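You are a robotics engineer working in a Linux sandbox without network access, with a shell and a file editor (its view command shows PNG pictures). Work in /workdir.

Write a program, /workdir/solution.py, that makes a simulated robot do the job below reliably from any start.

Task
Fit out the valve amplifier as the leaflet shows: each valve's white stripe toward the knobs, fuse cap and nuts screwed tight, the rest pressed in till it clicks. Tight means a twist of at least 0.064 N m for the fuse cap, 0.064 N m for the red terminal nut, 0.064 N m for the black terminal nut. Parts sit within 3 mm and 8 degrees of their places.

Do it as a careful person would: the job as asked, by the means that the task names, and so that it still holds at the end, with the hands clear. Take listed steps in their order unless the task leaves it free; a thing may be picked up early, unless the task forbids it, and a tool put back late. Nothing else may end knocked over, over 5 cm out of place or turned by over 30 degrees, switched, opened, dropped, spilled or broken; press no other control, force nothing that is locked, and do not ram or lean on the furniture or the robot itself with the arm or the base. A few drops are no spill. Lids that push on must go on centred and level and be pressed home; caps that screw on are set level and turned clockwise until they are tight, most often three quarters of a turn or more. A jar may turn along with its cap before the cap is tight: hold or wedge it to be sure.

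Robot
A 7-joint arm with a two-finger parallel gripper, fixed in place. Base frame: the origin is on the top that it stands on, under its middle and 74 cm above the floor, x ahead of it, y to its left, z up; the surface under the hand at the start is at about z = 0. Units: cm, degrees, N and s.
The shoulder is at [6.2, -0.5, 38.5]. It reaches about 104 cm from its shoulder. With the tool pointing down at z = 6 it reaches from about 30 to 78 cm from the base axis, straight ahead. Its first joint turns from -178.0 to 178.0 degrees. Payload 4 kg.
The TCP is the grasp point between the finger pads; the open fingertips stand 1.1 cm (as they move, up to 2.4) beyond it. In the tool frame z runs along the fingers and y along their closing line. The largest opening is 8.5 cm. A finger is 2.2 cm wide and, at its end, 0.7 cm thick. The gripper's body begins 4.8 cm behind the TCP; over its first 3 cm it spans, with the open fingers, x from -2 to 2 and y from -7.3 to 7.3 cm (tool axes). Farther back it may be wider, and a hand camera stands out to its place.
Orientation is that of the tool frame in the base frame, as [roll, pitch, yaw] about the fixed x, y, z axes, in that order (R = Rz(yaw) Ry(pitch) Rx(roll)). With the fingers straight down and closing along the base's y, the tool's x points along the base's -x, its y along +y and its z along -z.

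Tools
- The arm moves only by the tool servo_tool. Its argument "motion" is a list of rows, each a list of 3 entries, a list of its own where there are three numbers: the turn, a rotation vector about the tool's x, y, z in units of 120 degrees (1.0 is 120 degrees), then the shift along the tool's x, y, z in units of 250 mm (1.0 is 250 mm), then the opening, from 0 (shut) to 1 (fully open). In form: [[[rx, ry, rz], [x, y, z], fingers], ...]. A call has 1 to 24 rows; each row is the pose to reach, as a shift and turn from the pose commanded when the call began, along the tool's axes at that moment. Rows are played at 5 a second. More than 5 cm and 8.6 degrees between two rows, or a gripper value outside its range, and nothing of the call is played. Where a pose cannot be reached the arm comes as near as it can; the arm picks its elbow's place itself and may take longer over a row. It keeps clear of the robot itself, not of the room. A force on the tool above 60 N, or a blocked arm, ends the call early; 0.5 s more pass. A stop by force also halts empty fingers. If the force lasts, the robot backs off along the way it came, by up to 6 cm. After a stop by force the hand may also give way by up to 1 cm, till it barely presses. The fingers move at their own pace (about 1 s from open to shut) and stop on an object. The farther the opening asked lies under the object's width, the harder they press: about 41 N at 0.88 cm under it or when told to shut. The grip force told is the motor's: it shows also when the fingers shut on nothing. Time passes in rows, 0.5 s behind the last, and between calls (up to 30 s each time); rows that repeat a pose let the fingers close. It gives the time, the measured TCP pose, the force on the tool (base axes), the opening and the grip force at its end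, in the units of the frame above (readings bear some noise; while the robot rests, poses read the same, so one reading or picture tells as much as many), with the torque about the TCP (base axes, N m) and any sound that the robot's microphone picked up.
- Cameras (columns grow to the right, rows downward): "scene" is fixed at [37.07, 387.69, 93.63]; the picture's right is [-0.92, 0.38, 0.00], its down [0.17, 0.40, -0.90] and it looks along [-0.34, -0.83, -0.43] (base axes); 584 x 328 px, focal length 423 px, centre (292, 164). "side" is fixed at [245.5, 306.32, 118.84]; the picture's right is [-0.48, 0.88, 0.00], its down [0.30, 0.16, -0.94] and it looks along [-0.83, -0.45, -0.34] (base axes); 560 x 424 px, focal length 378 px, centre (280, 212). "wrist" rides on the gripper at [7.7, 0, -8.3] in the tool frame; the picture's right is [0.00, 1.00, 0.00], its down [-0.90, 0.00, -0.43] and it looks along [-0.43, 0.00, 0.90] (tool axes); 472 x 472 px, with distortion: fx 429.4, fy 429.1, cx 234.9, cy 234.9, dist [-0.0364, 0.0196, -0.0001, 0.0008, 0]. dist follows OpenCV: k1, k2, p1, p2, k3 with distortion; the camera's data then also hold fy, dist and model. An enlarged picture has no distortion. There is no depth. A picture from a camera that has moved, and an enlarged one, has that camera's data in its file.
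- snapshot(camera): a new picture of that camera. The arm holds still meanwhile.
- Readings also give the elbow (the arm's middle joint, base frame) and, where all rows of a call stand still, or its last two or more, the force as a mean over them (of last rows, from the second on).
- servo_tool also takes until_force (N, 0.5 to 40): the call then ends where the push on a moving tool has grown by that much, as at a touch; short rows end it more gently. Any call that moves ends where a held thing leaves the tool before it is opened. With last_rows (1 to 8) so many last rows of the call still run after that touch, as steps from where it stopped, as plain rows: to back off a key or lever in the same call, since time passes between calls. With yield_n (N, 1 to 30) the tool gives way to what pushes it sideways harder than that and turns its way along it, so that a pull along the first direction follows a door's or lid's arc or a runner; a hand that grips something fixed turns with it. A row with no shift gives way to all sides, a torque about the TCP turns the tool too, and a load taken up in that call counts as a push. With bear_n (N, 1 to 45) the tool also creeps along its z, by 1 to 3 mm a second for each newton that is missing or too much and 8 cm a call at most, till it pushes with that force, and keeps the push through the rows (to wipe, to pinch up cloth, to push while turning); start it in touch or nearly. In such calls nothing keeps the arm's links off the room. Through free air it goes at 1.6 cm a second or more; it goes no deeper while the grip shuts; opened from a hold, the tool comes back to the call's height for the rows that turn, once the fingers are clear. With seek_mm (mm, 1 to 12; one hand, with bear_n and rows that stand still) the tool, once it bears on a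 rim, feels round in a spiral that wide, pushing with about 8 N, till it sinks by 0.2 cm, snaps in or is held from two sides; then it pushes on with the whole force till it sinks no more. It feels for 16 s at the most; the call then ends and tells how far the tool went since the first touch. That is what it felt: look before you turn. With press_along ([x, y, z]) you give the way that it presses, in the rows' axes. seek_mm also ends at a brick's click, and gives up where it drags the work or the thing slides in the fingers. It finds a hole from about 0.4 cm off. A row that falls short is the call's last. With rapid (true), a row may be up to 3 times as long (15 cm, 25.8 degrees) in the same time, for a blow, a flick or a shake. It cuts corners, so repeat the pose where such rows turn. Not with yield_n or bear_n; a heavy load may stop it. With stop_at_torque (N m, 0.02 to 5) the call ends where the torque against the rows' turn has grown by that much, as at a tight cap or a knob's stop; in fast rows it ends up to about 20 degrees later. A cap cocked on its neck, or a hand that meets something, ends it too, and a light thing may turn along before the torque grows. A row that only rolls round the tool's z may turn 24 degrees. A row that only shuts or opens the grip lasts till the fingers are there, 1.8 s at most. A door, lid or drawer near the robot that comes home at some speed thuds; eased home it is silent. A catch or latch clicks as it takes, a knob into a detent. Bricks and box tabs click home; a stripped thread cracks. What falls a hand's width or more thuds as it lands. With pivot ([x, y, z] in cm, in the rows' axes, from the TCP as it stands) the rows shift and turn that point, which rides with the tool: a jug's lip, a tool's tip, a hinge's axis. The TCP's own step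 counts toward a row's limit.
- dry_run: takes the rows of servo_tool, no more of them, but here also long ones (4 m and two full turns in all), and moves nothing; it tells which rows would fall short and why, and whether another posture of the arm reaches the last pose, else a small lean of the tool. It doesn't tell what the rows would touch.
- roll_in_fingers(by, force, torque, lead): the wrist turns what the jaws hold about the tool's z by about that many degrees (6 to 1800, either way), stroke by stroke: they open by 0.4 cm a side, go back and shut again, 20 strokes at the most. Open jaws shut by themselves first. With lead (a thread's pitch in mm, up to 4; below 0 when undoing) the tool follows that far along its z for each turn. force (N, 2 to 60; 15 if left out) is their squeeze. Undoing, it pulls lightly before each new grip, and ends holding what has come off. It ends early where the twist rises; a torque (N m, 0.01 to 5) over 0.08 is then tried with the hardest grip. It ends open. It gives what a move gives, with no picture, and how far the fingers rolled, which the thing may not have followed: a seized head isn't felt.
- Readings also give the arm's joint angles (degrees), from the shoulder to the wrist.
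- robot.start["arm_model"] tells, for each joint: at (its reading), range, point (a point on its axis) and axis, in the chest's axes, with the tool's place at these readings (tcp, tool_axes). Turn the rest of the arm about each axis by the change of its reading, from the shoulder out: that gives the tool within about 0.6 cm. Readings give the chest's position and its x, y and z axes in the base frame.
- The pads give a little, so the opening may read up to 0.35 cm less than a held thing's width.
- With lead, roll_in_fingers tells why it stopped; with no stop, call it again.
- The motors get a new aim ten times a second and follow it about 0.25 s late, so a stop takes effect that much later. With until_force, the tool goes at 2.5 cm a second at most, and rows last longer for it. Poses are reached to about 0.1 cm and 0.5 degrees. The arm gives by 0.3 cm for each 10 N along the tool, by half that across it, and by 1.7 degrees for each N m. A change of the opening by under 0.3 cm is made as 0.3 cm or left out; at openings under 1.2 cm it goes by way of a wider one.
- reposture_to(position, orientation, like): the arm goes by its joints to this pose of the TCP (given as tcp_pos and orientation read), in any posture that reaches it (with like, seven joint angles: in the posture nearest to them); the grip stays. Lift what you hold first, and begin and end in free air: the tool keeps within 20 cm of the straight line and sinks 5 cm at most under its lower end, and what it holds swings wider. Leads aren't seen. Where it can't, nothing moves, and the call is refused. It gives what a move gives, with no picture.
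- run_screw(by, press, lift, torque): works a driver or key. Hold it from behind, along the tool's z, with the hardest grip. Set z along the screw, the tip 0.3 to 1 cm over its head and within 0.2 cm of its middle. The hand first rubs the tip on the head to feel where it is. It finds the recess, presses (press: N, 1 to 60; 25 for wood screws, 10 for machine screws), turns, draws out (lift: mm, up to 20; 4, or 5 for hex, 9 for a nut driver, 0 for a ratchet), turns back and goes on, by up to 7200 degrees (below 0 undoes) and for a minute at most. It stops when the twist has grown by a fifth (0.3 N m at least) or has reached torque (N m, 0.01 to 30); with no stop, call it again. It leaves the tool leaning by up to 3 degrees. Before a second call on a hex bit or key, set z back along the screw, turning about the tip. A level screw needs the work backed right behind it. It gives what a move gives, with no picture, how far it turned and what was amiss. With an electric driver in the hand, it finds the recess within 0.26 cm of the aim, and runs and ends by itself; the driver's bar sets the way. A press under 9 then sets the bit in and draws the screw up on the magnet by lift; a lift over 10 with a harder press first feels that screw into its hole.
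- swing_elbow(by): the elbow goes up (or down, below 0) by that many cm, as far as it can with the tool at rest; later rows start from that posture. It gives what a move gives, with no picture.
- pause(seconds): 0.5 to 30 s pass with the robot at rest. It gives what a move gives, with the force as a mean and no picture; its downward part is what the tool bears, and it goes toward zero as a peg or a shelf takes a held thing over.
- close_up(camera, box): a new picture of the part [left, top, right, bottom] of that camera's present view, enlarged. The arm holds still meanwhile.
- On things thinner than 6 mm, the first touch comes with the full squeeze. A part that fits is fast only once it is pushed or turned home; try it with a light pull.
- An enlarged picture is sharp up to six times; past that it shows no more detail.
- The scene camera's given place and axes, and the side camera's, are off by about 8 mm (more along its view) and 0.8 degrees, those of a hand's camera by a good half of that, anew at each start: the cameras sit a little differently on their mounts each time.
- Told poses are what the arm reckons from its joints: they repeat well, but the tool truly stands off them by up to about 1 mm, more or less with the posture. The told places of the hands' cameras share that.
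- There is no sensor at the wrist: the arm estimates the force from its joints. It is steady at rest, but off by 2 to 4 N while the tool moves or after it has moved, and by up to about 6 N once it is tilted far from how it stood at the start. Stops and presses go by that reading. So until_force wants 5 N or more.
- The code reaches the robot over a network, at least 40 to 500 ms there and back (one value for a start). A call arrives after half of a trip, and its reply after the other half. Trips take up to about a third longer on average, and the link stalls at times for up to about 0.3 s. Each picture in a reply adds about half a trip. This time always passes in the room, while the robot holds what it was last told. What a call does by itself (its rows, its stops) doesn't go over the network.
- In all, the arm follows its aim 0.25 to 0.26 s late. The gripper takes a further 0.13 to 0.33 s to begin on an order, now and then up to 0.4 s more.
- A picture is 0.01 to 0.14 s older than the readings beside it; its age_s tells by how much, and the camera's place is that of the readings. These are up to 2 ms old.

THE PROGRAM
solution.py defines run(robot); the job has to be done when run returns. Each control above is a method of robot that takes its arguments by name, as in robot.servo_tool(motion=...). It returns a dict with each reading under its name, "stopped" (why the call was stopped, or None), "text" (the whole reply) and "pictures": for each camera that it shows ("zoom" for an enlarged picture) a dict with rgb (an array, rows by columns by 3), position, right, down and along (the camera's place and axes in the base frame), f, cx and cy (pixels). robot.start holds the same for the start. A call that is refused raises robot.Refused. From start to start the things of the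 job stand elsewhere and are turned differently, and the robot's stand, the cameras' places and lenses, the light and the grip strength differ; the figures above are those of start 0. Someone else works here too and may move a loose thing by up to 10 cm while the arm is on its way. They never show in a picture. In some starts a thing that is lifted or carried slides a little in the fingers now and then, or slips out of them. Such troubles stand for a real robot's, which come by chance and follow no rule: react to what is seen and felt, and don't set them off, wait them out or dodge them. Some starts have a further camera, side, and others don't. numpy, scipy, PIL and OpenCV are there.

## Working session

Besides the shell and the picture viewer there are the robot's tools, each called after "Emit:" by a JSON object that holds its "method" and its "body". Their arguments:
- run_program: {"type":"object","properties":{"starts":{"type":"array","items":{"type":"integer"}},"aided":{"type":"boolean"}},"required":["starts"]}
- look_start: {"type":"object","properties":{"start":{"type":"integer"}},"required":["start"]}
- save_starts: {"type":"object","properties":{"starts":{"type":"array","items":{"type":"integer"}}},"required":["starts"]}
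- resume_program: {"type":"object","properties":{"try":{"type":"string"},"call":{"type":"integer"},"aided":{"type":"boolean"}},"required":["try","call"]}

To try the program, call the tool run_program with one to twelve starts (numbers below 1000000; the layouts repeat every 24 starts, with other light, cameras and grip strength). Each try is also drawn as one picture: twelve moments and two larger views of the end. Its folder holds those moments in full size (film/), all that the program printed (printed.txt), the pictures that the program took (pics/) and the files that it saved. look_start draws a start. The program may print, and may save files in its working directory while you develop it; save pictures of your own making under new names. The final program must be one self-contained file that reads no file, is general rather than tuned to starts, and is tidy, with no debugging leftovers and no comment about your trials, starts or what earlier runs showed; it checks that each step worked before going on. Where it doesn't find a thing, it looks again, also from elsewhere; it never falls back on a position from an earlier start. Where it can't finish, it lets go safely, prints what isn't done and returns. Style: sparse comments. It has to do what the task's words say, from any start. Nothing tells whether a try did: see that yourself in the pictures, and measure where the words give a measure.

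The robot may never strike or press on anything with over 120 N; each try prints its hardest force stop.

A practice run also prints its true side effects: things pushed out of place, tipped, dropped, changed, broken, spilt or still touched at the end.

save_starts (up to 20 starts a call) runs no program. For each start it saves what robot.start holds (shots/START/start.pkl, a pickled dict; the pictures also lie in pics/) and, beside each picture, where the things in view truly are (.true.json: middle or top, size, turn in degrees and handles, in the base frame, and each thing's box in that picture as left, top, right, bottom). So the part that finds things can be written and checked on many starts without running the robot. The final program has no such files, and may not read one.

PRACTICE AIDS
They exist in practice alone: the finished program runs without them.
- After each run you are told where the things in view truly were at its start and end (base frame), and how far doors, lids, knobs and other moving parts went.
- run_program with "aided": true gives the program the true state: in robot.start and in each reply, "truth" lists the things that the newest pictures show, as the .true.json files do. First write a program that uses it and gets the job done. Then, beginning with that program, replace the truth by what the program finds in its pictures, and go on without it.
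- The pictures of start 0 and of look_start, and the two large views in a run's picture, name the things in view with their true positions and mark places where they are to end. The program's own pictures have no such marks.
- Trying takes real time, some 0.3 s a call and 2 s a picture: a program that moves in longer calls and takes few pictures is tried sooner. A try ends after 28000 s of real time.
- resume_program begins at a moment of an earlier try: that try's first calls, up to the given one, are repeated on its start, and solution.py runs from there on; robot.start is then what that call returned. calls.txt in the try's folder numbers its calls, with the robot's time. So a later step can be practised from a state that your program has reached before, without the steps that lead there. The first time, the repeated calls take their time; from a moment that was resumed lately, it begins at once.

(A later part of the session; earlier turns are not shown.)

```bash
cd /workdir && cat src/62_look.py src/64_grip.py src/65_plan.py
```

```text
# ---------------------------------------------------------------- close looks

def refit(world, part, views, shift, lift, tip):
    """Fits the part's edges; it may shift along the bench, lift from it and tip by about so much."""
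    loose = [shift, shift, lift, tip, tip, .01 if part.kind.round and not part.lying else 12 * shift]
    others = [b for b in world.bodies() if b is not part and b is not world.walls and b.distance(part.middle[None], 15) < 15]
    others = [b for b in others if not isinstance(b, Part) or norm(b.middle - part.middle) > 1]
    pivot, step = frame(part.middle), np.clip(part.kind.radius / 8, .08, .25)
    part.pose, share = fit_edges(part.solids, part.pose, views, pivot, loose, min(shift, .6 * part.kind.radius), others, step)
    return share


def measure(world, part, views):
    """Fits the part freely and then, if it seems to rest on a level top, as resting there."""
    kind = part.kind
    share = refit(world, part, views, .5, .5, 3 if kind.height > 4 and kind.round or kind in world.tumbled else .01)
    rest = Part(kind, part.levelled())
    levels = [0, 1.6, DECK, *world.levels(part.middle[None])] + [.4] * (kind.keyed and not part.lying)
    level = min(levels, key=lambda z: abs(z - rest.bottom))
    if abs(level - rest.bottom) < .3 and norm(rotvec(rest.pose[:3, :3].T @ part.pose[:3, :3])) < (3 if kind.height > 4 else 8):
        part.pose = raised(rest.pose, level - rest.bottom)
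        share = refit(world, part, views, .15, .02, .5 if kind.keyed and part.lying else .01)
    return share


def look_at(drive, point, along=None):
    """Views of a place from above and aslant, the second along a line if one is given. Under the plate both are low."""
    ways = slanted(50, np.arange(0, 360, 15))
    costs = 0 if along is None else (90 - np.abs(angle(ways * [1, 1, 0], along) - 90)) / 8
    options = [from_above(), (np.vstack([ways, unit(ways + .45 * EZ)]), np.r_[costs + np.zeros(24), costs + np.full(24, 2)])]
    if overhang(point) > .5:
        turns = np.arange(-60, 61, 15)
        options = [(np.vstack([slanted(slant, heading(point) + side + turns) for slant in (64, 56, 48)]),
                    np.add.outer([0, .5, 2], np.abs(turns) / 10).ravel()) for side in (-30, 30)]
    views = []
    for ways, costs in options:
        with suppress(Trouble):
            drive.aim(point, 24, ways, costs)
            views.append(drive.picture(point, 19))
    if not views:
        raise Trouble("no place to look from")
    rescan(drive.world, views, point, 5)
    return views


def hollowness(kind, pose, view):
    """Over 1 if the end that is the part's bottom in that pose shows a dark hollow."""
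    ring = circle(1, 0, 24)
    ring = ring * kind.radius if kind.round else ring / np.abs(ring).max(1)[:, None] * kind.solids[0].half[0]
    grey = np.log(view.blurred(.8)[..., 1] + 6)
    hollow, rim = (view.sample(grey, view.project(apply(pose, ring * share))) for share in kind.mouth[:2])
    return (np.median(rim) - np.percentile(hollow, 35)) / kind.mouth[2]


def find_mouth(drive, part, views):
    """Looks for the open end of a part, from more sides if need be, and makes that its bottom."""
    middle = frame(EZ * part.kind.height / 2)
    turns = [turn(EY, 0), turn(EY, 180)] + [turn(axis, a) for axis in (EX, EY) for a in (90, -90) if not part.kind.round]
    poses = [part.pose @ middle @ T @ inv(middle) for T in turns]
    ways = np.vstack([slanted(slant, np.arange(0, 360, 15)) for slant in (35, 55)])
    others = [b for b in drive.world.bodies() if b is not part]
    for looks_left in (3, 2, 1, 0):
        facing = [[v for v in views if unit(v.eye - T[:3, 3]) @ T[:3, 2] < -.35 and not hidden(T[None, :3, 3], v.eye, others)[0]]
                  for T in poses]
        depths = [np.mean([hollowness(part.kind, T, v) for v in some] or [0]) for T, some in zip(poses, facing)]
        unseen = [T for T, some in zip(poses, facing) if not some]
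        note_mouth(part, depths, len(unseen))
        if max(depths) > 1 or len(unseen) < 2 or not looks_left:
            break
        with suppress(Trouble):
            drive.aim(part.middle, 24, ways, -4 * sum(np.clip(-ways @ T[:3, 2], .3, .55) / .25 for T in unseen))
            views.append(drive.picture(part.middle, 19))
    part.pose = unseen[0] if max(depths) <= 1 and unseen else poses[np.argmax(depths)]


def stripe_angle(part, view):
    """Where round its axis a valve's stripe shows, as a turn from where it is thought to be."""
    turns = np.arange(-180, 180.)
    out = rot(EZ, turns) @ -EY
    P = apply(part.pose, out[:, None] * (part.solids[0].r[0] + .02) + np.outer(np.linspace(1.5, 3.2, 9), EZ))
    white = np.median(np.log(view.sample(np.float32(view.rgb), view.project(P))[..., :2].min(-1) + 10), 1)
    facing = angle(out, apply(inv(part.pose), view.eye) * [1, 1, 0])
    core = np.mean([np.roll(white, k) for k in range(-3, 4)], 0)
    rise = np.where(facing < 62, core - np.maximum(np.roll(core, 13), np.roll(core, -13)), 0)
    if rise.max() > .3:
        near = (rise.argmax() + np.arange(-13, 14)) % 360
        weights = np.clip(white[near] - (core[near[13]] - .6 * rise.max()), 0, .3 * rise.max())
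        return turns[near[13]] + np.average(np.arange(-13, 14), weights=weights), facing[near[13]]


def find_stripe(drive, part, views):
    """Walks round an upright valve till its stripe shows from the front, and turns its frame to match."""
    base, headings = apply(part.pose, 2.4 * EZ), np.arange(0, 360, 15)
    view, seen, hint = views[-1], [], None
    for _ in range(6):
        seen.append(heading(view.eye - base))
        copy = Part(part.kind, part.pose)
        refit(drive.world, copy, [view], .1, .05, .01)
        if found := stripe_angle(copy, view):
            part.pose = part.pose @ turn(EZ, found[0])
            if found[1] < (25 if hint is None else 45):
                part.keyed = True
                return
            hint = heading(-part.pose[:3, 1])
        if hint is None:
            costs = -np.minimum(np.abs(wrap(headings[:, None] - seen)).min(1), 110) / 15
        else:
            costs = np.abs(wrap(headings - hint)) / 8
        try:
            drive.aim(base, 22, np.vstack([slanted(55, headings), slanted(40, headings)]), np.r_[costs, costs + 1.5])
        except Trouble:
            return
        view = drive.picture(part.middle, part.kind.height + 2)


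def likeliest(world, part, views, any_way_up):
    """The best fit among the parts and poses that look much the same from afar, and the share of its edges met."""
    foot = frame(part.middle * [1, 1, 0] + EZ * world.levels(part.middle[None]))
    kinds = [part.kind] + [kind for kind in world.loose_kinds() if kind is LOOKALIKES.get(part.kind)]
    rivals = []
    for kind in kinds:
        poses = [part.pose]
        if any_way_up and (kind.height < 3 or not kind.round):
            yaws = np.arange(0, 180, 30) if kind.round else heading(part.pose[:3, 2 * part.lying]) + np.array([0, 90])
            poses += [foot @ turn(EZ, yaw) @ kind.rest(tilt) for tilt, yaw in [(0, yaws[0]), *product([90], yaws)]]
        rivals += [Part(kind, T @ turn(EZ, spin), part.score) for T in poses for spin in ((0,) if kind.round else (0, 90))]
    shares = [measure(world, rival, views) for rival in rivals]
    if any_way_up and max(shares) < .7 and part.kind.round and not part.kind.keyed:
        # It may lean on something.
        middles = {tuple(p.middle) for p in (part, rivals[np.argmax(shares)])}
        for kind, middle, tilt, yaw in product(kinds, middles, (20, 45, 70), range(0, 360, 40)):
            rivals.append(Part(kind, frame(middle, rot(EZ, yaw) @ rot(EY, tilt)) @ frame(-EZ * kind.height / 2), part.score))
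            shares.append(refit(world, rivals[-1], views, .7, .7, 15) - .1)
    return rivals[np.argmax(shares)], max(shares)


def examine(drive, guess, kind):
    """Looks closely where a part of that kind is thought to be and gives what is there, or None."""
    world, tumbled = drive.world, kind in drive.world.tumbled
    views = look_at(drive, guess.middle, guess.pose[:3, 2] if kind.mouth and guess.lying else None)
    near = [p for p in world.parts if not p.seat and p.kind in (kind, LOOKALIKES.get(kind)) and norm(p.middle - guess.middle) < 3]
    part = min(near, key=lambda p: norm(p.middle - guess.middle), default=guess)
    if near:
        world.parts.remove(part)
    elif any(p.distance(guess.middle[None])[0] < 0 for p in world.parts):
        return None
    part, share = likeliest(world, part, views, tumbled)
    if share < (.3 if near else .55):
        return None
    world.parts.append(part)
    if kind is SHIELD or kind.mouth and tumbled:
        find_mouth(drive, part, views)
        part.pose = likeliest(world, part, views, False)[0].pose
    part.checked = True
    if kind.keyed and part.tilt < 10:
        find_stripe(drive, part, views)
    return part


def follow_amplifier(drive):
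    """Finds the amplifier again, with all that is fitted to it."""
    world, pose = drive.world, drive.world.amp.pose
    for distance, reach in ((50, 1.2), (30, .5)):
        drive.aim(apply(pose, DECK * EZ), distance, *from_above())
        view = drive.picture()
        pose, share = max((fit_edges(CHASSIS, seed, [view], seed, np.multiply([2, 2, .001, .01, .01, 4], reach), reach, step=.4)
                           for seed in [pose, *spot_amplifier(view)]), key=lambda found: found[1])
    if share > .25:
        for part in world.parts:
            if part.seat:
                part.pose = pose @ inv(world.amp.pose) @ part.pose
        world.amp.pose = pose


def sight_amplifier(drive):
    """The amplifier's pose as it shows from here, which takes in the arm's error in this posture."""
    world, view = drive.world, drive.picture()
    others = [p for p in world.parts if p.seat] + [STAND, drive.held]
    pivot = frame(drive.held.middle * [1, 1, 0] + DECK * EZ)
    pose, share = fit_edges(CHASSIS, world.amp.pose, [view], pivot, [.1, .1, .03, .01, .01, .1], .3, others)
    if share < .25:
        raise Shifted("the amplifier isn't where it was")
    return pose
# ---------------------------------------------------------------- how a part sits in the fingers

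def edge_pixels(view):
    """The edges in a picture that aren't the hand's, and the direction of each as one of eight."""
    view.shut_out([])
    soft = cv2.GaussianBlur(view.soft, (0, 0), 1.2)
    dx, dy = (np.int16(100 * cv2.Sobel(soft, -1, *order)) for order in ((1, 0), (0, 1)))
    rows, columns = np.nonzero((cv2.Canny(dx, dy, 80, 160, L2gradient=True) > 0) & (view.depth > 0))
    doubled = ((dx[rows, columns] + 1j * dy[rows, columns]) ** 2).sum(1)
    return np.stack([columns, rows], 1), np.int32(np.round(np.angle(doubled) * 4 / np.pi)) % 8


class Imprint:
    """The edges that a part shows when it has just been gripped, and those that its shape gives, as points on it."""

    def __init__(self, part, view):
        uv, ways = edge_pixels(view)
        k = np.nonzero(view.silhouette(apply(part.pose, part.kind.hull), .15 * view.scale(part.middle))[uv[:, 1], uv[:, 0]])[0]
        k = k[::len(k) // 400 + 1]
        depths = norm(part.middle - view.eye) + np.arange(-7, 7, .05)
        P = view.eye + unit(view.rays(uv[k]))[:, None] * depths[:, None]
        gap = np.maximum(part.distance(P, .3), 0)
        on = gap.min(1) < .15
        shape, _, normals = outline(view, part.solids, part.pose, [], np.clip(part.kind.radius / 20, .04, .12))
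        self.points = np.vstack([apply(inv(part.pose), P[np.arange(len(P)), gap.argmin(1)][on]), shape])
        self.ways = np.r_[ways[k][on], np.int32(np.round(heading(normals) / 22.5)) % 8]

    def find(self, pose, view):
        """The part's pose in the view: the one given, unless it shows clearly that it has slid between the pads."""
        uv, ways = edge_pixels(view)
        gaps = np.ones((8, *view.depth.shape), np.uint8)
        for spread in (-1, 0, 1):
            gaps[(ways + spread) % 8, uv[:, 1], uv[:, 0]] = 0
        gaps = np.array([cv2.distanceTransform(gap, cv2.DIST_L2, 3) for gap in gaps])
        pivot = view.tool @ frame(EZ * (tip(view.opening) - 1))
        down = unit(view.tool[2, :3] * [-1, 0, -1])

        def slid(x):
            return pivot @ frame(x * [1, 0, 1], rot(EY, 15 * x[..., 1])) @ inv(pivot) @ pose

        def scores(x, blur, stride=1):
            row, column, shows = view.read(apply(slid(x), self.points[::stride]))
            met = np.where(shows, np.exp(-(gaps[self.ways[::stride], row, column] / blur) ** 2), .15)
            # Things slide down, and seldom turn.
            odd = norm(x - np.maximum(x @ down, 0)[..., None] * down)
            return met.sum(-1) / (met.shape[-1] + 60 / stride) - .02 * norm(x) - .06 * odd

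        def polish(x, steps):
            for step in steps:
                tries = x + step * cube
                score = scores(tries, max(1.5, step * px))
                x = tries[score.argmax()]
            return score.max(), x

        px, cube = view.scale(pivot[:3, 3]), np.array(list(product((0, -1, 1), repeat=3)))
        grid = np.array(list(product(np.linspace(-1.8, 1.8, 19), repeat=3)))
        seeds = [*grid[np.argsort(-scores(grid, .15 * px, 2))[:30]], np.zeros(3)]
        best, x = max((polish(seed, np.repeat([.12, .06, .03, .015], 3)) for seed in seeds), key=lambda found: found[0])
        still = polish(np.zeros(3), [.04, .02, .02])[0]
        note_slip(x, best, still)
        return slid(x) if best > max(still + .06, .15 + .1 * norm(x)) else pose
# ---------------------------------------------------------------- choosing a grip

Hold = namedtuple("Hold", "cost tool width")
Stance = namedtuple("Stance", "cost tool opening rise postures")
Plan = namedtuple("Plan", "cost hold taking leaving goal")
CLEAR = 13.5
# Ways to come down: how much wider than the part, how far to one side of it, and a cost.
GAPES = [(2.2, 0, 0), (1.2, 0, .4), (.6, 0, 1.5), (2.2, .75, 3), (2.2, -.75, 3)]


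@cache
def holds(kind):
    """The grips on a part, as the tool's pose in its frame; they lean about the closing line."""
    if kind.height > 4:
        depths, asides = {1.5: 0, .9: .6, .45: 2, .1: 7, -.3: 14}, {0: 0}
        leans = np.array([0, 10, 20, 30, 45, 60, 70, 80, 90, 105, 120, 135, 150])
    else:
        depths, asides = {.65: 0, .4: .5, .15: 1.2, 0: 4, -.15: 6}, {0: 0, .2: .4, .4: .8, .6: 1.2, 1: 16}
        leans = np.array([0, 10, 18, 24, 30, 37, 45, 60, 75, 90, 120, 135, 150])
    across = [(1.5 * k + .3 * (lean < 0), frame(EZ * height, rot(EZ, spin) @ rot(EY, 180 + lean)), kind.width(height, spin))
              for (k, height), lean, spin in product(enumerate(kind.holds), {*leans, *-leans}, (0,) if kind.round else (0, 90))]
    # A grip from end to end serves to bring a lying part into the open.
    endwise = [(12, frame(EZ * kind.height / 2, rot(EX, a)), kind.height) for a in (90, -90) if kind.round and kind.height < 7]
    found = []
    for (cost, middle, width), depth, aside in product(across + endwise, depths, {*asides, *(-a for a in asides)}):
        tool = middle @ frame((aside, 0, depth - tip(width)))
        P, margins = hand_balls(round(width, 1))
        if depth + kind.radius / 2 > .25 and (Body(kind.solids).distance(apply(tool, P)) > 2 * margins - .3).all():
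            found.append(Hold(cost + depths[depth] + asides[abs(aside)], tool, width))
    return found


def crowding(world, tools, opening, rises, part, skip):
    """Grows as the hand, on its way down to each of the tool poses, comes near things; infinite where it touches."""
    P, margins = hand_balls(round(opening, 1))
    W = apply(raised(tools[:, None], np.array(rises)), P)
    spare = world.distance(W, 1.3, skip) - margins
    cost = pinch(spare, .7).sum(2).max(1) / 6
    cost += 1.5 * np.maximum(.25 - world.clutter.distance(W[:, 0]), 0).sum(1)
    if part:
        spare = np.minimum(spare, part.distance(W, 1.3) - margins)
    return np.where(spare.min((1, 2)) > 0, cost, np.inf)


def hold_tools(part, hold, ease):
    """The tool's pose at each spin of the hold about the part's axis, and a cost for leaning by more than ease."""
    tools = part.pose @ turn(EZ, part.kind.spins) @ hold.tool
    lean, roll = angle(tools[:, :3, 2], -EZ), 90 - angle(tools[:, :3, 1], EZ)
    corners = tools[:, 2, 3] + tools[:, 2, 2] * tip(hold.width) - np.abs(tools[:, 2, :2]) @ [1.1, hold.width / 2]
    return tools, np.where((lean < 92) & (np.abs(roll) < 40) & (corners > .1), (lean / ease) ** 2 + (roll / 18) ** 2, np.inf)


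def stances(drive, part, hold, ease, skip):
    """The best way to come down on the part with the hold, for each of its spins."""
    world, arm = drive.world, drive.arm
    middles, leaning = hold_tools(part, hold, ease)
    tools, costs, openings = middles.copy(), np.full(len(middles), np.inf), np.zeros(len(middles))
    closed = {}
    for wider, aside, extra in GAPES if part is skip else GAPES[:3]:
        shifted, opening = middles @ frame(aside * EY), min(hold.width + wider, OPEN)
        k = np.nonzero(leaning + extra < costs)[0]
        if len(k) and aside not in closed:
            closed[aside] = leaning.copy()
            closed[aside][k] += crowding(world, shifted[k], hold.width, [0], None, skip)
        if len(k) and len(k := k[closed[aside][k] + extra < costs[k]]):
            cost = closed[aside][k] + extra + crowding(world, shifted[k], opening, [0, 1.5, 3.5, 6, 9], part, skip)
            k, cost = k[cost < costs[k]], cost[cost < costs[k]]
            tools[k], costs[k], openings[k] = shifted[k], cost, opening
    found = [Stance(np.inf, *[None] * 4)] * len(tools)
    left = np.nonzero(costs < np.inf)[0]
    k, q = arm.postures(tools[left]) if len(left) else (left, None)
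    if len(k):
        k, total = left[k], costs[left[k]] + arm.strain(q)
        lowest = apply(tools[k], hand_balls(round(hold.width, 1))[0])[..., 2].min(1)
        lowest = np.minimum(lowest, apply(part.pose, part.kind.hull)[:, 2].min())
        rise = max(CLEAR, part.kind.entry + 2.5) - lowest
        good, spare = True, drive.arm_room(q)
        for share, extra in ((.2, np.inf), (.45, 6), (.7, 3), (1, 0)):
            q, fine = arm.follow(q, raised(tools[k], share * rise))
            spare = np.minimum(spare, drive.arm_room(q))
            good &= fine & (spare > 0)
            cost = np.where(good & (lowest + share * rise > apply(part.pose, part.kind.hull)[:, 2].max() * (share < 1)),
                            total + extra + 4 * pinch(spare, 4) + drive.effort(q) / 4, np.inf)
            order = np.argsort(cost)
            for n in order:
                if cost[n] < found[k[n]].cost:
                    postures = q[order[(k[order] == k[n]) & (cost[order] < cost[n] + 4)]]
                    found[k[n]] = Stance(cost[n], tools[k[n]], openings[k[n]], share * rise[n], postures)
    return found


def plan(drive, part, goals, limit=np.inf):
    """The cheapest grip that takes the part to one of the goals, if it costs less than limit."""
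    kind, best, takings = part.kind, None, {}
    fitting = any(goal.seat for goal in goals)
    ease = 22 if fitting else 50
    options = [hold._replace(cost=hold.cost + drive.whim * drive.dice.random()) for hold in holds(kind)]
    options = [(hold.cost + hold_tools(part, hold, 50)[1].min(), hold) for hold in options]
    options = [(cost + hold_tools(goal, hold, ease)[1].min(), hold, goal) for cost, hold in options if cost < limit for goal in goals]
    for least, hold, goal in sorted(options, key=lambda option: option[0]):
        if least + (2 if best else 0) >= limit:
            break
        if id(hold) not in takings:
            takings[id(hold)] = stances(drive, part, hold, 50, part)
        taking = takings[id(hold)]
        if hold.cost + min(s.cost for s in taking) >= limit:
            continue
        leaving = stances(drive, goal, hold, ease, part)
        first, second = (np.array([s.cost for s in ends]) for ends in (taking, leaving))
        if fitting and kind.thread:
            second += sum(np.roll(second == np.inf, k) * (3, 1, .3)[abs(k) - 1] for k in (-3, -2, -1, 1, 2, 3))
        costs = hold.cost + first[:, None] + second
        if fitting and kind.keyed:
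            # The glass has flats, and the jaws hold it best on those.
            costs = np.where(np.eye(len(costs)), costs + .7 * (kind.spins % 36 != 0), np.inf)
        a, b = np.unravel_index(costs.argmin(), costs.shape)
        if costs[a, b] < limit:
            limit, best = costs[a, b], Plan(costs[a, b], hold, taking[a], leaving[b], goal)
    return best


def replan(drive, goals):
    """The cheapest way to one of the goals for the part that is held, as it now sits in the fingers."""
    part = drive.held
    hold = Hold(0, inv(part.grasp), part.width)
    plans = [Plan(stance.cost, hold, None, stance, goal) for goal in goals
             for stance in stances(drive, goal, hold, 22 if goal.seat else 50, None)[:1 if goal.seat and part.kind.keyed else None]]
    best = min(plans, key=lambda way: way.cost, default=None)
    return best if best and best.cost < np.inf else None


def open_spots(world, skip):
    """Other places on the bench with much room round them, at an easy reach and well inside its edge."""
    grid = lattice(np.arange(-52, 36, 2), np.arange(-26, 32, 2)).reshape(-1, 3)
    cells = apply(world.amp.pose, grid) * [1, 1, 0]
    room = np.minimum(world.distance(cells + EZ, 9, skip, floor=False), world.clutter.distance(cells + EZ) + 1)
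    worth = room + world.distance(cells + 12 * EZ, 20, skip, floor=False) / 4 - ((norm(cells - 6 * EX) - 45) / 12) ** 2
    worth += np.minimum(grid[:, 1] + 16, 0) / 5
    if skip and not skip.lying:
        room[norm((cells - skip.middle)[:, :2]) < 8] = 0
    spots = []
    for k in np.argsort(-worth):
        if len(spots) < 4 and room[k] > 4 and all(norm(cells[k] - spot) > 15 for spot in spots):
            spots.append(cells[k])
    return spots


def lying_at(world, part, spots, count=2):
    """The best ways for the part to lie at each of the spots: with its top toward where the hand has room to lean."""
    ways, found = slanted(55, np.arange(0, 360, 30)), []
    for spot in spots:
        room = world.distance(spot + ways[:, None] * np.arange(8, 33, 4)[:, None], 12, part, floor=False).min(1)
        room -= np.abs(norm((spot + 30 * ways - 6 * EX)[:, :2]) - 55) / 10
        found += [Part(part.kind, frame(spot) @ turn(EZ, heading(way)) @ part.kind.rest(90))
                  for way in ways[np.argsort(-room)[:count]]]
    return found


def openness(world, part, places):
    """Grows with the room that the hand and the arm would have for the part at each of the places."""
    probe = np.vstack([circle(r, z, 12) for r, z in ((part.kind.radius + .8, 0), (part.kind.radius + 1.6, 0), (4, 3), (6, 7))])
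    room = world.distance(places[:, None] + probe, .5, part, floor=False).clip(0).mean(1)
    return 12 * room - overhang(places).clip(-6) + .3 * norm((places - 6 * EX)[:, :2]).clip(0, 32)


def way_out(drive, part):
    """A way to drag a part out of a tight place: where the shut fingertips bear on it, the pull, and a posture."""
    world, arm, hull = drive.world, drive.arm, apply(part.pose, part.kind.hull)
    P, margins = hand_balls(0)
    crest = hull[hull[:, 2] > hull[:, 2].max() - .15]
    spots = np.array([crest.mean(0), (crest.mean(0) + 4 * crest[overhang(crest).argmin()]) / 5])
    R = (rot(EZ, np.arange(0, 360, 10))[:, None, None] @ rot(EY, np.arange(188, 261, 6))[:, None]
         @ rot(EZ, np.arange(0, 360, 45))).reshape(-1, 3, 3)
    lowest = np.clip(-20 * R[:, 2], -1, 1) * [1.1, .7, 0] + EZ * tip(0)
    touches = (frame(spots[:, None], R) @ frame(-lowest)).reshape(-1, 4, 4)
    for stride, height in ((15, 0), (1, 0), (1, .4)):
        touches = touches[world.room(apply(raised(touches, height), P[::stride]), margins[::stride], part) > 0]
    touches = touches[drive.dice.permutation(len(touches))[:300]]
    pulls = np.vstack([circle(far, 0, 16) for far in (2, 4, 7)])
    room = world.distance(hull + np.multiply.outer([0, .25, .5, .75, 1], pulls)[:, :, None], 1, part, floor=False).min(2)
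    gains = openness(world, part, part.middle + pulls) - openness(world, part, part.middle[None])
    gains += drive.whim * drive.dice.random(len(pulls)) / 8
    gains *= (room.min(0) > np.minimum(room[0], .3) - .2) & (world.levels(part.middle + pulls) > part.bottom - 2)
    for pull in pulls[np.argsort(-gains)[:(gains > .3).sum()]]:
        paths = np.stack([touches @ frame(-back * EZ) for back in (9, 6, 3)] + [frame(share * pull) @ touches for share in (0, .5, 1)]
                         + [frame(pull) @ touches @ frame(-back * EZ) for back in (3, 6, 9)], 1)
        for stop in (5, 4, 6, 7, 8, 2, 1, 0):
            paths = paths[world.room(apply(raised(paths[:, stop], .2), P), margins, part) > .1]
        if len(paths) and len((found := arm.postures(paths[:, 0]))[0]):
            k, first = found
            q, cost = first, drive.effort(first)
            for stop in range(9):
                q, good = arm.follow(q, paths[k, stop])
                cost = np.where(good & (drive.arm_room(q) > .5), cost, np.inf)
            if cost.min() < np.inf:
                return paths[k[cost.argmin()], 3], pull, first[cost.argmin()]


def detour(drive, part, tries=0):
    """A way to set the part down in the open: upright, unless it is much easier to lay it."""
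    spots = open_spots(drive.world, part)
    way = plan(drive, part, [Part(part.kind, frame(spot)) for spot in spots])
    if part.tilt > 45:
        way = plan(drive, part, lying_at(drive.world, part, spots), way.cost - 7 * (1 + tries) if way else np.inf) or way
        way = way or plan(drive, part, lying_at(drive.world, part, spots, 8))
    if part.tilt > 135 and not way:
        way = plan(drive, part, [Part(part.kind, frame(spot) @ part.kind.rest(180)) for spot in spots])
    return way
```

```bash
cd /workdir && cat src/70_handle.py
```

```text
# ---------------------------------------------------------------- handling

SQUEEZE = 1.2


def lower(drive, T, force=10, step=1.):
    """Comes down to T and tells how far short of it a touch stopped the hand."""
    drive.line(T, step, until_force=force)
    return drive.tool[2, 3] - T[2, 3]


def approach(drive, stance, opening):
    drive.gape(opening)
    drive.travel(stance.postures)
    if drive.asked != opening:
        drive.grip(opening)


def centred(grasp, kind):
    """A part's pose in the tool's frame once the jaws have closed on it."""
    endwise = abs(grasp[1, 2]) > .8
    axis = unit(grasp[:3, 2] * ([0, 1, 0] if endwise else [1, 0, 1]))
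    R = Rotation.align_vectors([axis], [grasp[:3, 2]])[0].as_matrix() @ grasp[:3, :3]
    if not kind.round:
        R = R @ rot(EZ, wrap(4 * heading(R[1])) / 4)
    middle = EZ * (kind.height / 2 if endwise else kind.holds[0])
    return frame(apply(grasp, middle) * [1, 0, 1], R) @ frame(-middle)


def check_place(drive, part):
    """Refines the pose of a part that lies just under the hand."""
    before, view = part.pose, drive.picture(part.middle, part.kind.height + 5)
    if hidden(part.middle[None], view.eye, [body for body in drive.world.bodies() if body is not part])[0]:
        return
    rate(drive.world, [view])
    share = refit(drive.world, part, [view], .2, .03, .01)
    if share < .25 or share < .6 and likeness(part.kind.skin, part.pose[None], [view])[0] < -.2:
        part.pose = before
        raise Trouble(f"the {part.kind.name} has moved")


def held_picture(drive):
    part = drive.held
    part.pose = drive.tool @ part.grasp
    return drive.picture(part.middle, part.kind.height + 5)


def take(drive, part, way):
    """Comes down on the part and grips it."""
    kind, stance, before = part.kind, way.taking, part.pose
    approach(drive, stance, stance.opening)
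    fingers = apply(stance.tool, hand_balls(round(stance.opening, 1))[0])
    gap = min(apply(part.pose, kind.hull)[:, 2].max() + .8 - fingers[:, 2].min(), stance.rise)
    if lower(drive, raised(stance.tool, gap)) > .5:
        raise Trouble("something is in the way")
    if not part.seat:
        check_place(drive, part)
    tool = part.pose @ inv(before) @ stance.tool
    drive.settle(raised(tool, gap))
    if lower(drive, tool) > .4:
        drive.world.vain.append(part.middle)
        raise Trouble("something is in the way")
    drive.settle(tool)
    drive.grip(max(way.hold.width - SQUEEZE, 0))
    if not max(way.hold.width - .5, .3) < drive.opening < way.hold.width + .25:
        part.seat = None
        drive.world.vain.append(part.middle)
        raise Trouble(f"the grip on the {kind.name} failed")
    part.grasp, part.width, drive.held = centred(inv(drive.tool) @ part.pose, kind), way.hold.width, part
    drive.world.parts.remove(part)
    part.imprint = Imprint(part, held_picture(drive))


def has_slid(drive):
    """Sees how the part sits in the fingers, and tells whether that has changed much."""
    part, view = drive.held, held_picture(drive)
    before, part.pose = part.pose, part.imprint.find(part.pose, view)
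    part.grasp = inv(drive.tool) @ part.pose
    return norm((part.pose - before)[:3, 3]) > .3 or angle(part.pose[:3, 2], before[:3, 2]) > 3


def carry(drive, way, height):
    """Brings what is held to that height over its goal. Gives the way, which is a new one if the part slid."""
    drive.line(raised(drive.tool, way.taking.rise if way.taking else 0))
    for _ in range(4):
        drive.travel(way.leaving.postures)
        if lower(drive, raised(way.leaving.tool, min(height, way.leaving.rise))) > .5:
            raise Trouble("something is in the way")
        if not has_slid(drive):
            return way
        drive.rise(CLEAR)
        if not (way := replan(drive, [way.goal])):
            break
    raise Trouble("the part slid in the fingers")


def target(drive, way):
    """The tool's pose, nearest to the planned one, that puts the held part exactly at its goal."""
    kind = drive.held.kind
    spins = [0] if kind.keyed and way.goal.seat else np.arange(0, 360, .5) if kind.round else kind.spins
    tools = way.goal.pose @ turn(EZ, spins) @ inv(drive.held.grasp)
    return tools[(tools[:, :3, :3] * way.leaving.tool[:3, :3]).sum((1, 2)).argmax()]


def let_go(drive, opening):
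    part, drive.held = drive.held, None
    part.pose, part.score = drive.tool @ part.grasp, 2
    if part.seat:
        part.pose = drive.world.amp.pose @ frame((*part.seat, max(part.pose[2, 3], part.kind.home)))
    drive.world.parts.append(part)
    drive.grip(opening)


def set_down(drive, way):
    way = carry(drive, way, 3)
    tool = target(drive, way)
    drive.settle(raised(tool, 1))
    if lower(drive, raised(tool, -1.5), 6, .4) > 2.2:
        raise Trouble("it didn't come to rest on the bench")
    let_go(drive, way.leaving.opening)
    drive.line(raised(drive.tool, way.leaving.rise))


def draw_out(drive, part, touch, pull, posture):
    """Bears lightly on the part and drags it toward the open."""
    drive.gape(0)
    drive.travel([posture])
    drive.grip(0)
    try:
        drive.line(raised(touch, .4), 1, until_force=10)
        lower(drive, raised(touch, -.8), 6, .1)
        drive.line(down_by(drive, .15))
        drive.line(frame(pull) @ drive.tool, .6)
        part.pose = frame(pull) @ part.pose
    finally:
        drive.line(down_by(drive, drive.tool[2, 3] - touch[2, 3] - .4))
        drive.line(drive.tool @ frame(-9 * EZ))


def down_by(drive, depth):
    return raised(drive.tool, -depth)


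def feel_in(drive, goal, home, slack):
    """Brings the part down into its seat, to about slack over home, which is the tool's pose with the part fitted.

    Gives home anew, as the part may have slid meanwhile.
    """
    kind, part = goal.kind, drive.held

    def is_in(spare):
        return "snap" in drive.heard or drive.tool[2, 3] - home[2, 3] < slack + spare

    drive.settle(raised(home, kind.entry - kind.home + .5))
    lower(drive, raised(home, -.1), 7, .5)
    if not is_in(0):
        before = part.grasp
        has_slid(drive)
        home = raised(home, (home @ before - home @ part.grasp)[2, 3])
    if not is_in(0):
        drive.rows([drive.tool] * 3, bear_n=10, seek_mm=5, press_along=(-drive.tool[2, :3]).tolist())
        if norm(drive.force[:2]) > 8:
            drive.line(frame(drive.force * [1, 1, 0] / 70) @ drive.tool)
    if not is_in(.2):
        raise Trouble(f"the {kind.name} doesn't go in")
    part.seat = goal.seat
    return home


def press(drive, hardest=False):
    """Presses down, harder step by step, till it clicks or the hand slips, and takes the load off again.

    Tells whether it clicked or, if that is to count, bore the hardest push.
    """
    for _ in range(14):
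        before, load = drive.tool[2, 3], drive.force[2]
        if "snap" in drive.heard or load > 46:
            break
        drive.rows(between(drive.tool, down_by(drive, .2), 4) + [down_by(drive, .2)])
        note_press(drive)
        if drive.held and load > 12 and before - drive.tool[2, 3] > .08:
            break
    borne = hardest and drive.force[2] > 44
    if drive.force[2] > 8:
        drive.line(down_by(drive, (4 - drive.force[2]) / 36))
    return "snap" in drive.heard or borne


def push_home(drive, part):
    """Presses on the top of a part in its seat, with the lowest edge of the fingertips over its axis.

    The part is fast if its top is then as low as it should be, and it has clicked or borne the hardest push.
    """
    kind, opening, options = part.kind, 2.6 * (part.kind is SHIELD), []
    part.pose = drive.world.amp.pose @ frame((*part.seat, kind.home))
    for lean, spin in product((0, 9, -9, 18, -18, 27, -27, 36, -36), (0,) if kind.round else (0, 90)):
        if all(stance.cost > (lean / 15) ** 2 + 2 for stance in options):
            top = frame(EZ * (kind.height + .6), rot(EZ, spin) @ rot(EY, 180 + lean))
            options += stances(drive, part, Hold(0, top @ frame((1.1 * np.sign(lean), 0, -tip(opening))), opening), 15, None)
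    stance = min(options, key=lambda option: option.cost)
    if stance.cost == np.inf:
        return
    approach(drive, stance, opening)
    drive.heard, pushed = "", False
    if lower(drive, raised(stance.tool, .3), 8, .5) < .2:
        drive.settle(raised(stance.tool, .3))
        lower(drive, raised(stance.tool, -.7), 6, .1)
        pushed = press(drive, hardest=True)
    excess = drive.tool[2, 3] - stance.tool[2, 3] + .6
    note_push(drive, part, pushed, excess)
    part.fast, part.pose = pushed and excess < .3, raised(part.pose, max(excess, 0))
    drive.settle(raised(stance.tool, stance.rise))


def free_turn(drive, axis, opening, drop):
    """How far the hand can turn about the upright axis, clockwise and the other way."""
    reach, turns = [], np.arange(4, 89, 4)
    for way in (-1, 1):
        tools = axis @ turn(EZ, way * turns) @ inv(axis) @ drive.tool
        clear = np.min([crowding(drive.world, raised(tools, -drop), w, [0, drop], None, None) < np.inf
                        for w in (drive.held.width, opening)], 0)
        q, count = drive.q[None], 0
        for tool, free in zip(tools, clear):
            q, good = drive.arm.follow(q, raised(tool, -drop / 2))
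            if not (free and good[0] and drive.arm_room(q)[0] > 0):
                break
            count += 1
        while count and not drive.allows(raised(tools[:count], -drop), opening):
            count -= 1
        reach.append(4 * count)
    return reach


def arc(drive, axis, degrees, drop=0.):
    count = int(abs(degrees) / 8.2) + 1
    share = np.r_[np.arange(1, count + 1), count] / count
    return raised(axis @ turn(EZ, degrees * share) @ inv(axis) @ drive.tool, -drop * share)


def screw_on(drive, goal, home):
    """Sets the part on its thread and turns it clockwise till several strokes in a row meet a stop at once."""
    part, (length, pitch) = drive.held, goal.kind.thread
    axis = frame((home @ part.grasp)[:3, 3])
    forward, back = free_turn(drive, axis, part.width + .7, drive.tool[2, 3] - home[2, 3])
    if (stroke := forward + back) < 24:
        raise Trouble("no room to turn")
    drive.rows(arc(drive, axis, back))
    start = axis @ turn(EZ, back) @ inv(axis) @ home
    if not part.seat:
        start = feel_in(drive, goal, start, length + .12)
    height, posture, stalls = drive.tool[2, 3] - start[2, 3], drive.q, 0
    for _ in range(4500 // stroke):
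        drop = np.clip(height, 0, pitch * stroke / 360)
        drive.grip(part.width - SQUEEZE)
        begun, height = drive.tool, height - drop
        stopped = drive.rows(arc(drive, axis, -stroke, drop + .1), stop_at_torque=.13)
        turned = norm(rotvec(begun[:3, :3].T @ drive.tool[:3, :3]))
        stalls = stalls + 1 if stopped and turned < 15 else 0
        note_turn(drive, stroke * (_ + 1), stopped, turned, height)
        if stopped:
            # Once the part is tight, the fingers slip on it.
            drive.rows(arc(drive, axis, turned - stroke, drive.tool[2, 3] - begun[2, 3] + drop + .1))
        drive.grip(part.width + .7)
        if stalls >= 4 and height < .05:
            drive.rows(arc(drive, axis, forward))
            return True
        drive.rows(arc(drive, axis, stroke))
        drive.line(raised(start, height))
        if np.abs(drive.q - posture).max() > 20:
            break
    drive.rows(arc(drive, axis, -back))
    return False


def shows(drive, part):
    """Whether the part shows where it should be, from here or else from above."""
    for again in (False, True):
        if again:
            drive.aim(part.middle, 20, *from_above(25))
        if refit(drive.world, Part(part.kind, part.pose), [drive.picture(part.middle, 9)], .2, .1, .01) > .5:
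            return True
    return False


def make_fast(drive, part):
    """Sees to a part that has been left in its seat. If it won't stay there, it counts as loose again."""
    if part.kind is FUSE:
        part.fast = shows(drive, part)
    elif not part.fast:
        push_home(drive, part)
    note_fit(drive, part, part.fast)
    if not part.fast:
        part.seat = None
        drive.world.tumble(part.kind)
        raise Trouble(f"the {part.kind.name} isn't fast")


def fit(drive, way):
    """Puts what is held into its seat, unless it is there, and makes it fast."""
    world, part, kind = drive.world, drive.held, drive.held.kind
    if part.seat:
        home = down_by(drive, part.pose[2, 3] - way.goal.pose[2, 3])
    else:
        way = carry(drive, way, kind.entry - kind.home + 2)
        home = sight_amplifier(drive) @ inv(world.amp.pose) @ target(drive, way)
    drive.heard = ""
    if kind.thread:
        if not screw_on(drive, way.goal, home):
            raise Trouble(f"the {kind.name} isn't tight")
        part.fast = True
    else:
        home = feel_in(drive, way.goal, home, 1 if kind is FUSE else .35)
        # Pressing a short part could let the fingers slip down onto the deck.
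        clicked = "snap" in drive.heard or kind.height > 4 and press(drive)
        part.fast = clicked and drive.tool[2, 3] - home[2, 3] < .25
        note_home(drive, clicked, home)
    let_go(drive, min(way.leaving.opening, part.width + (.7 if kind.thread else 1.2)))
    drive.line(raised(drive.tool, way.leaving.rise))
    part.pose = way.goal.pose
    make_fast(drive, part)
```

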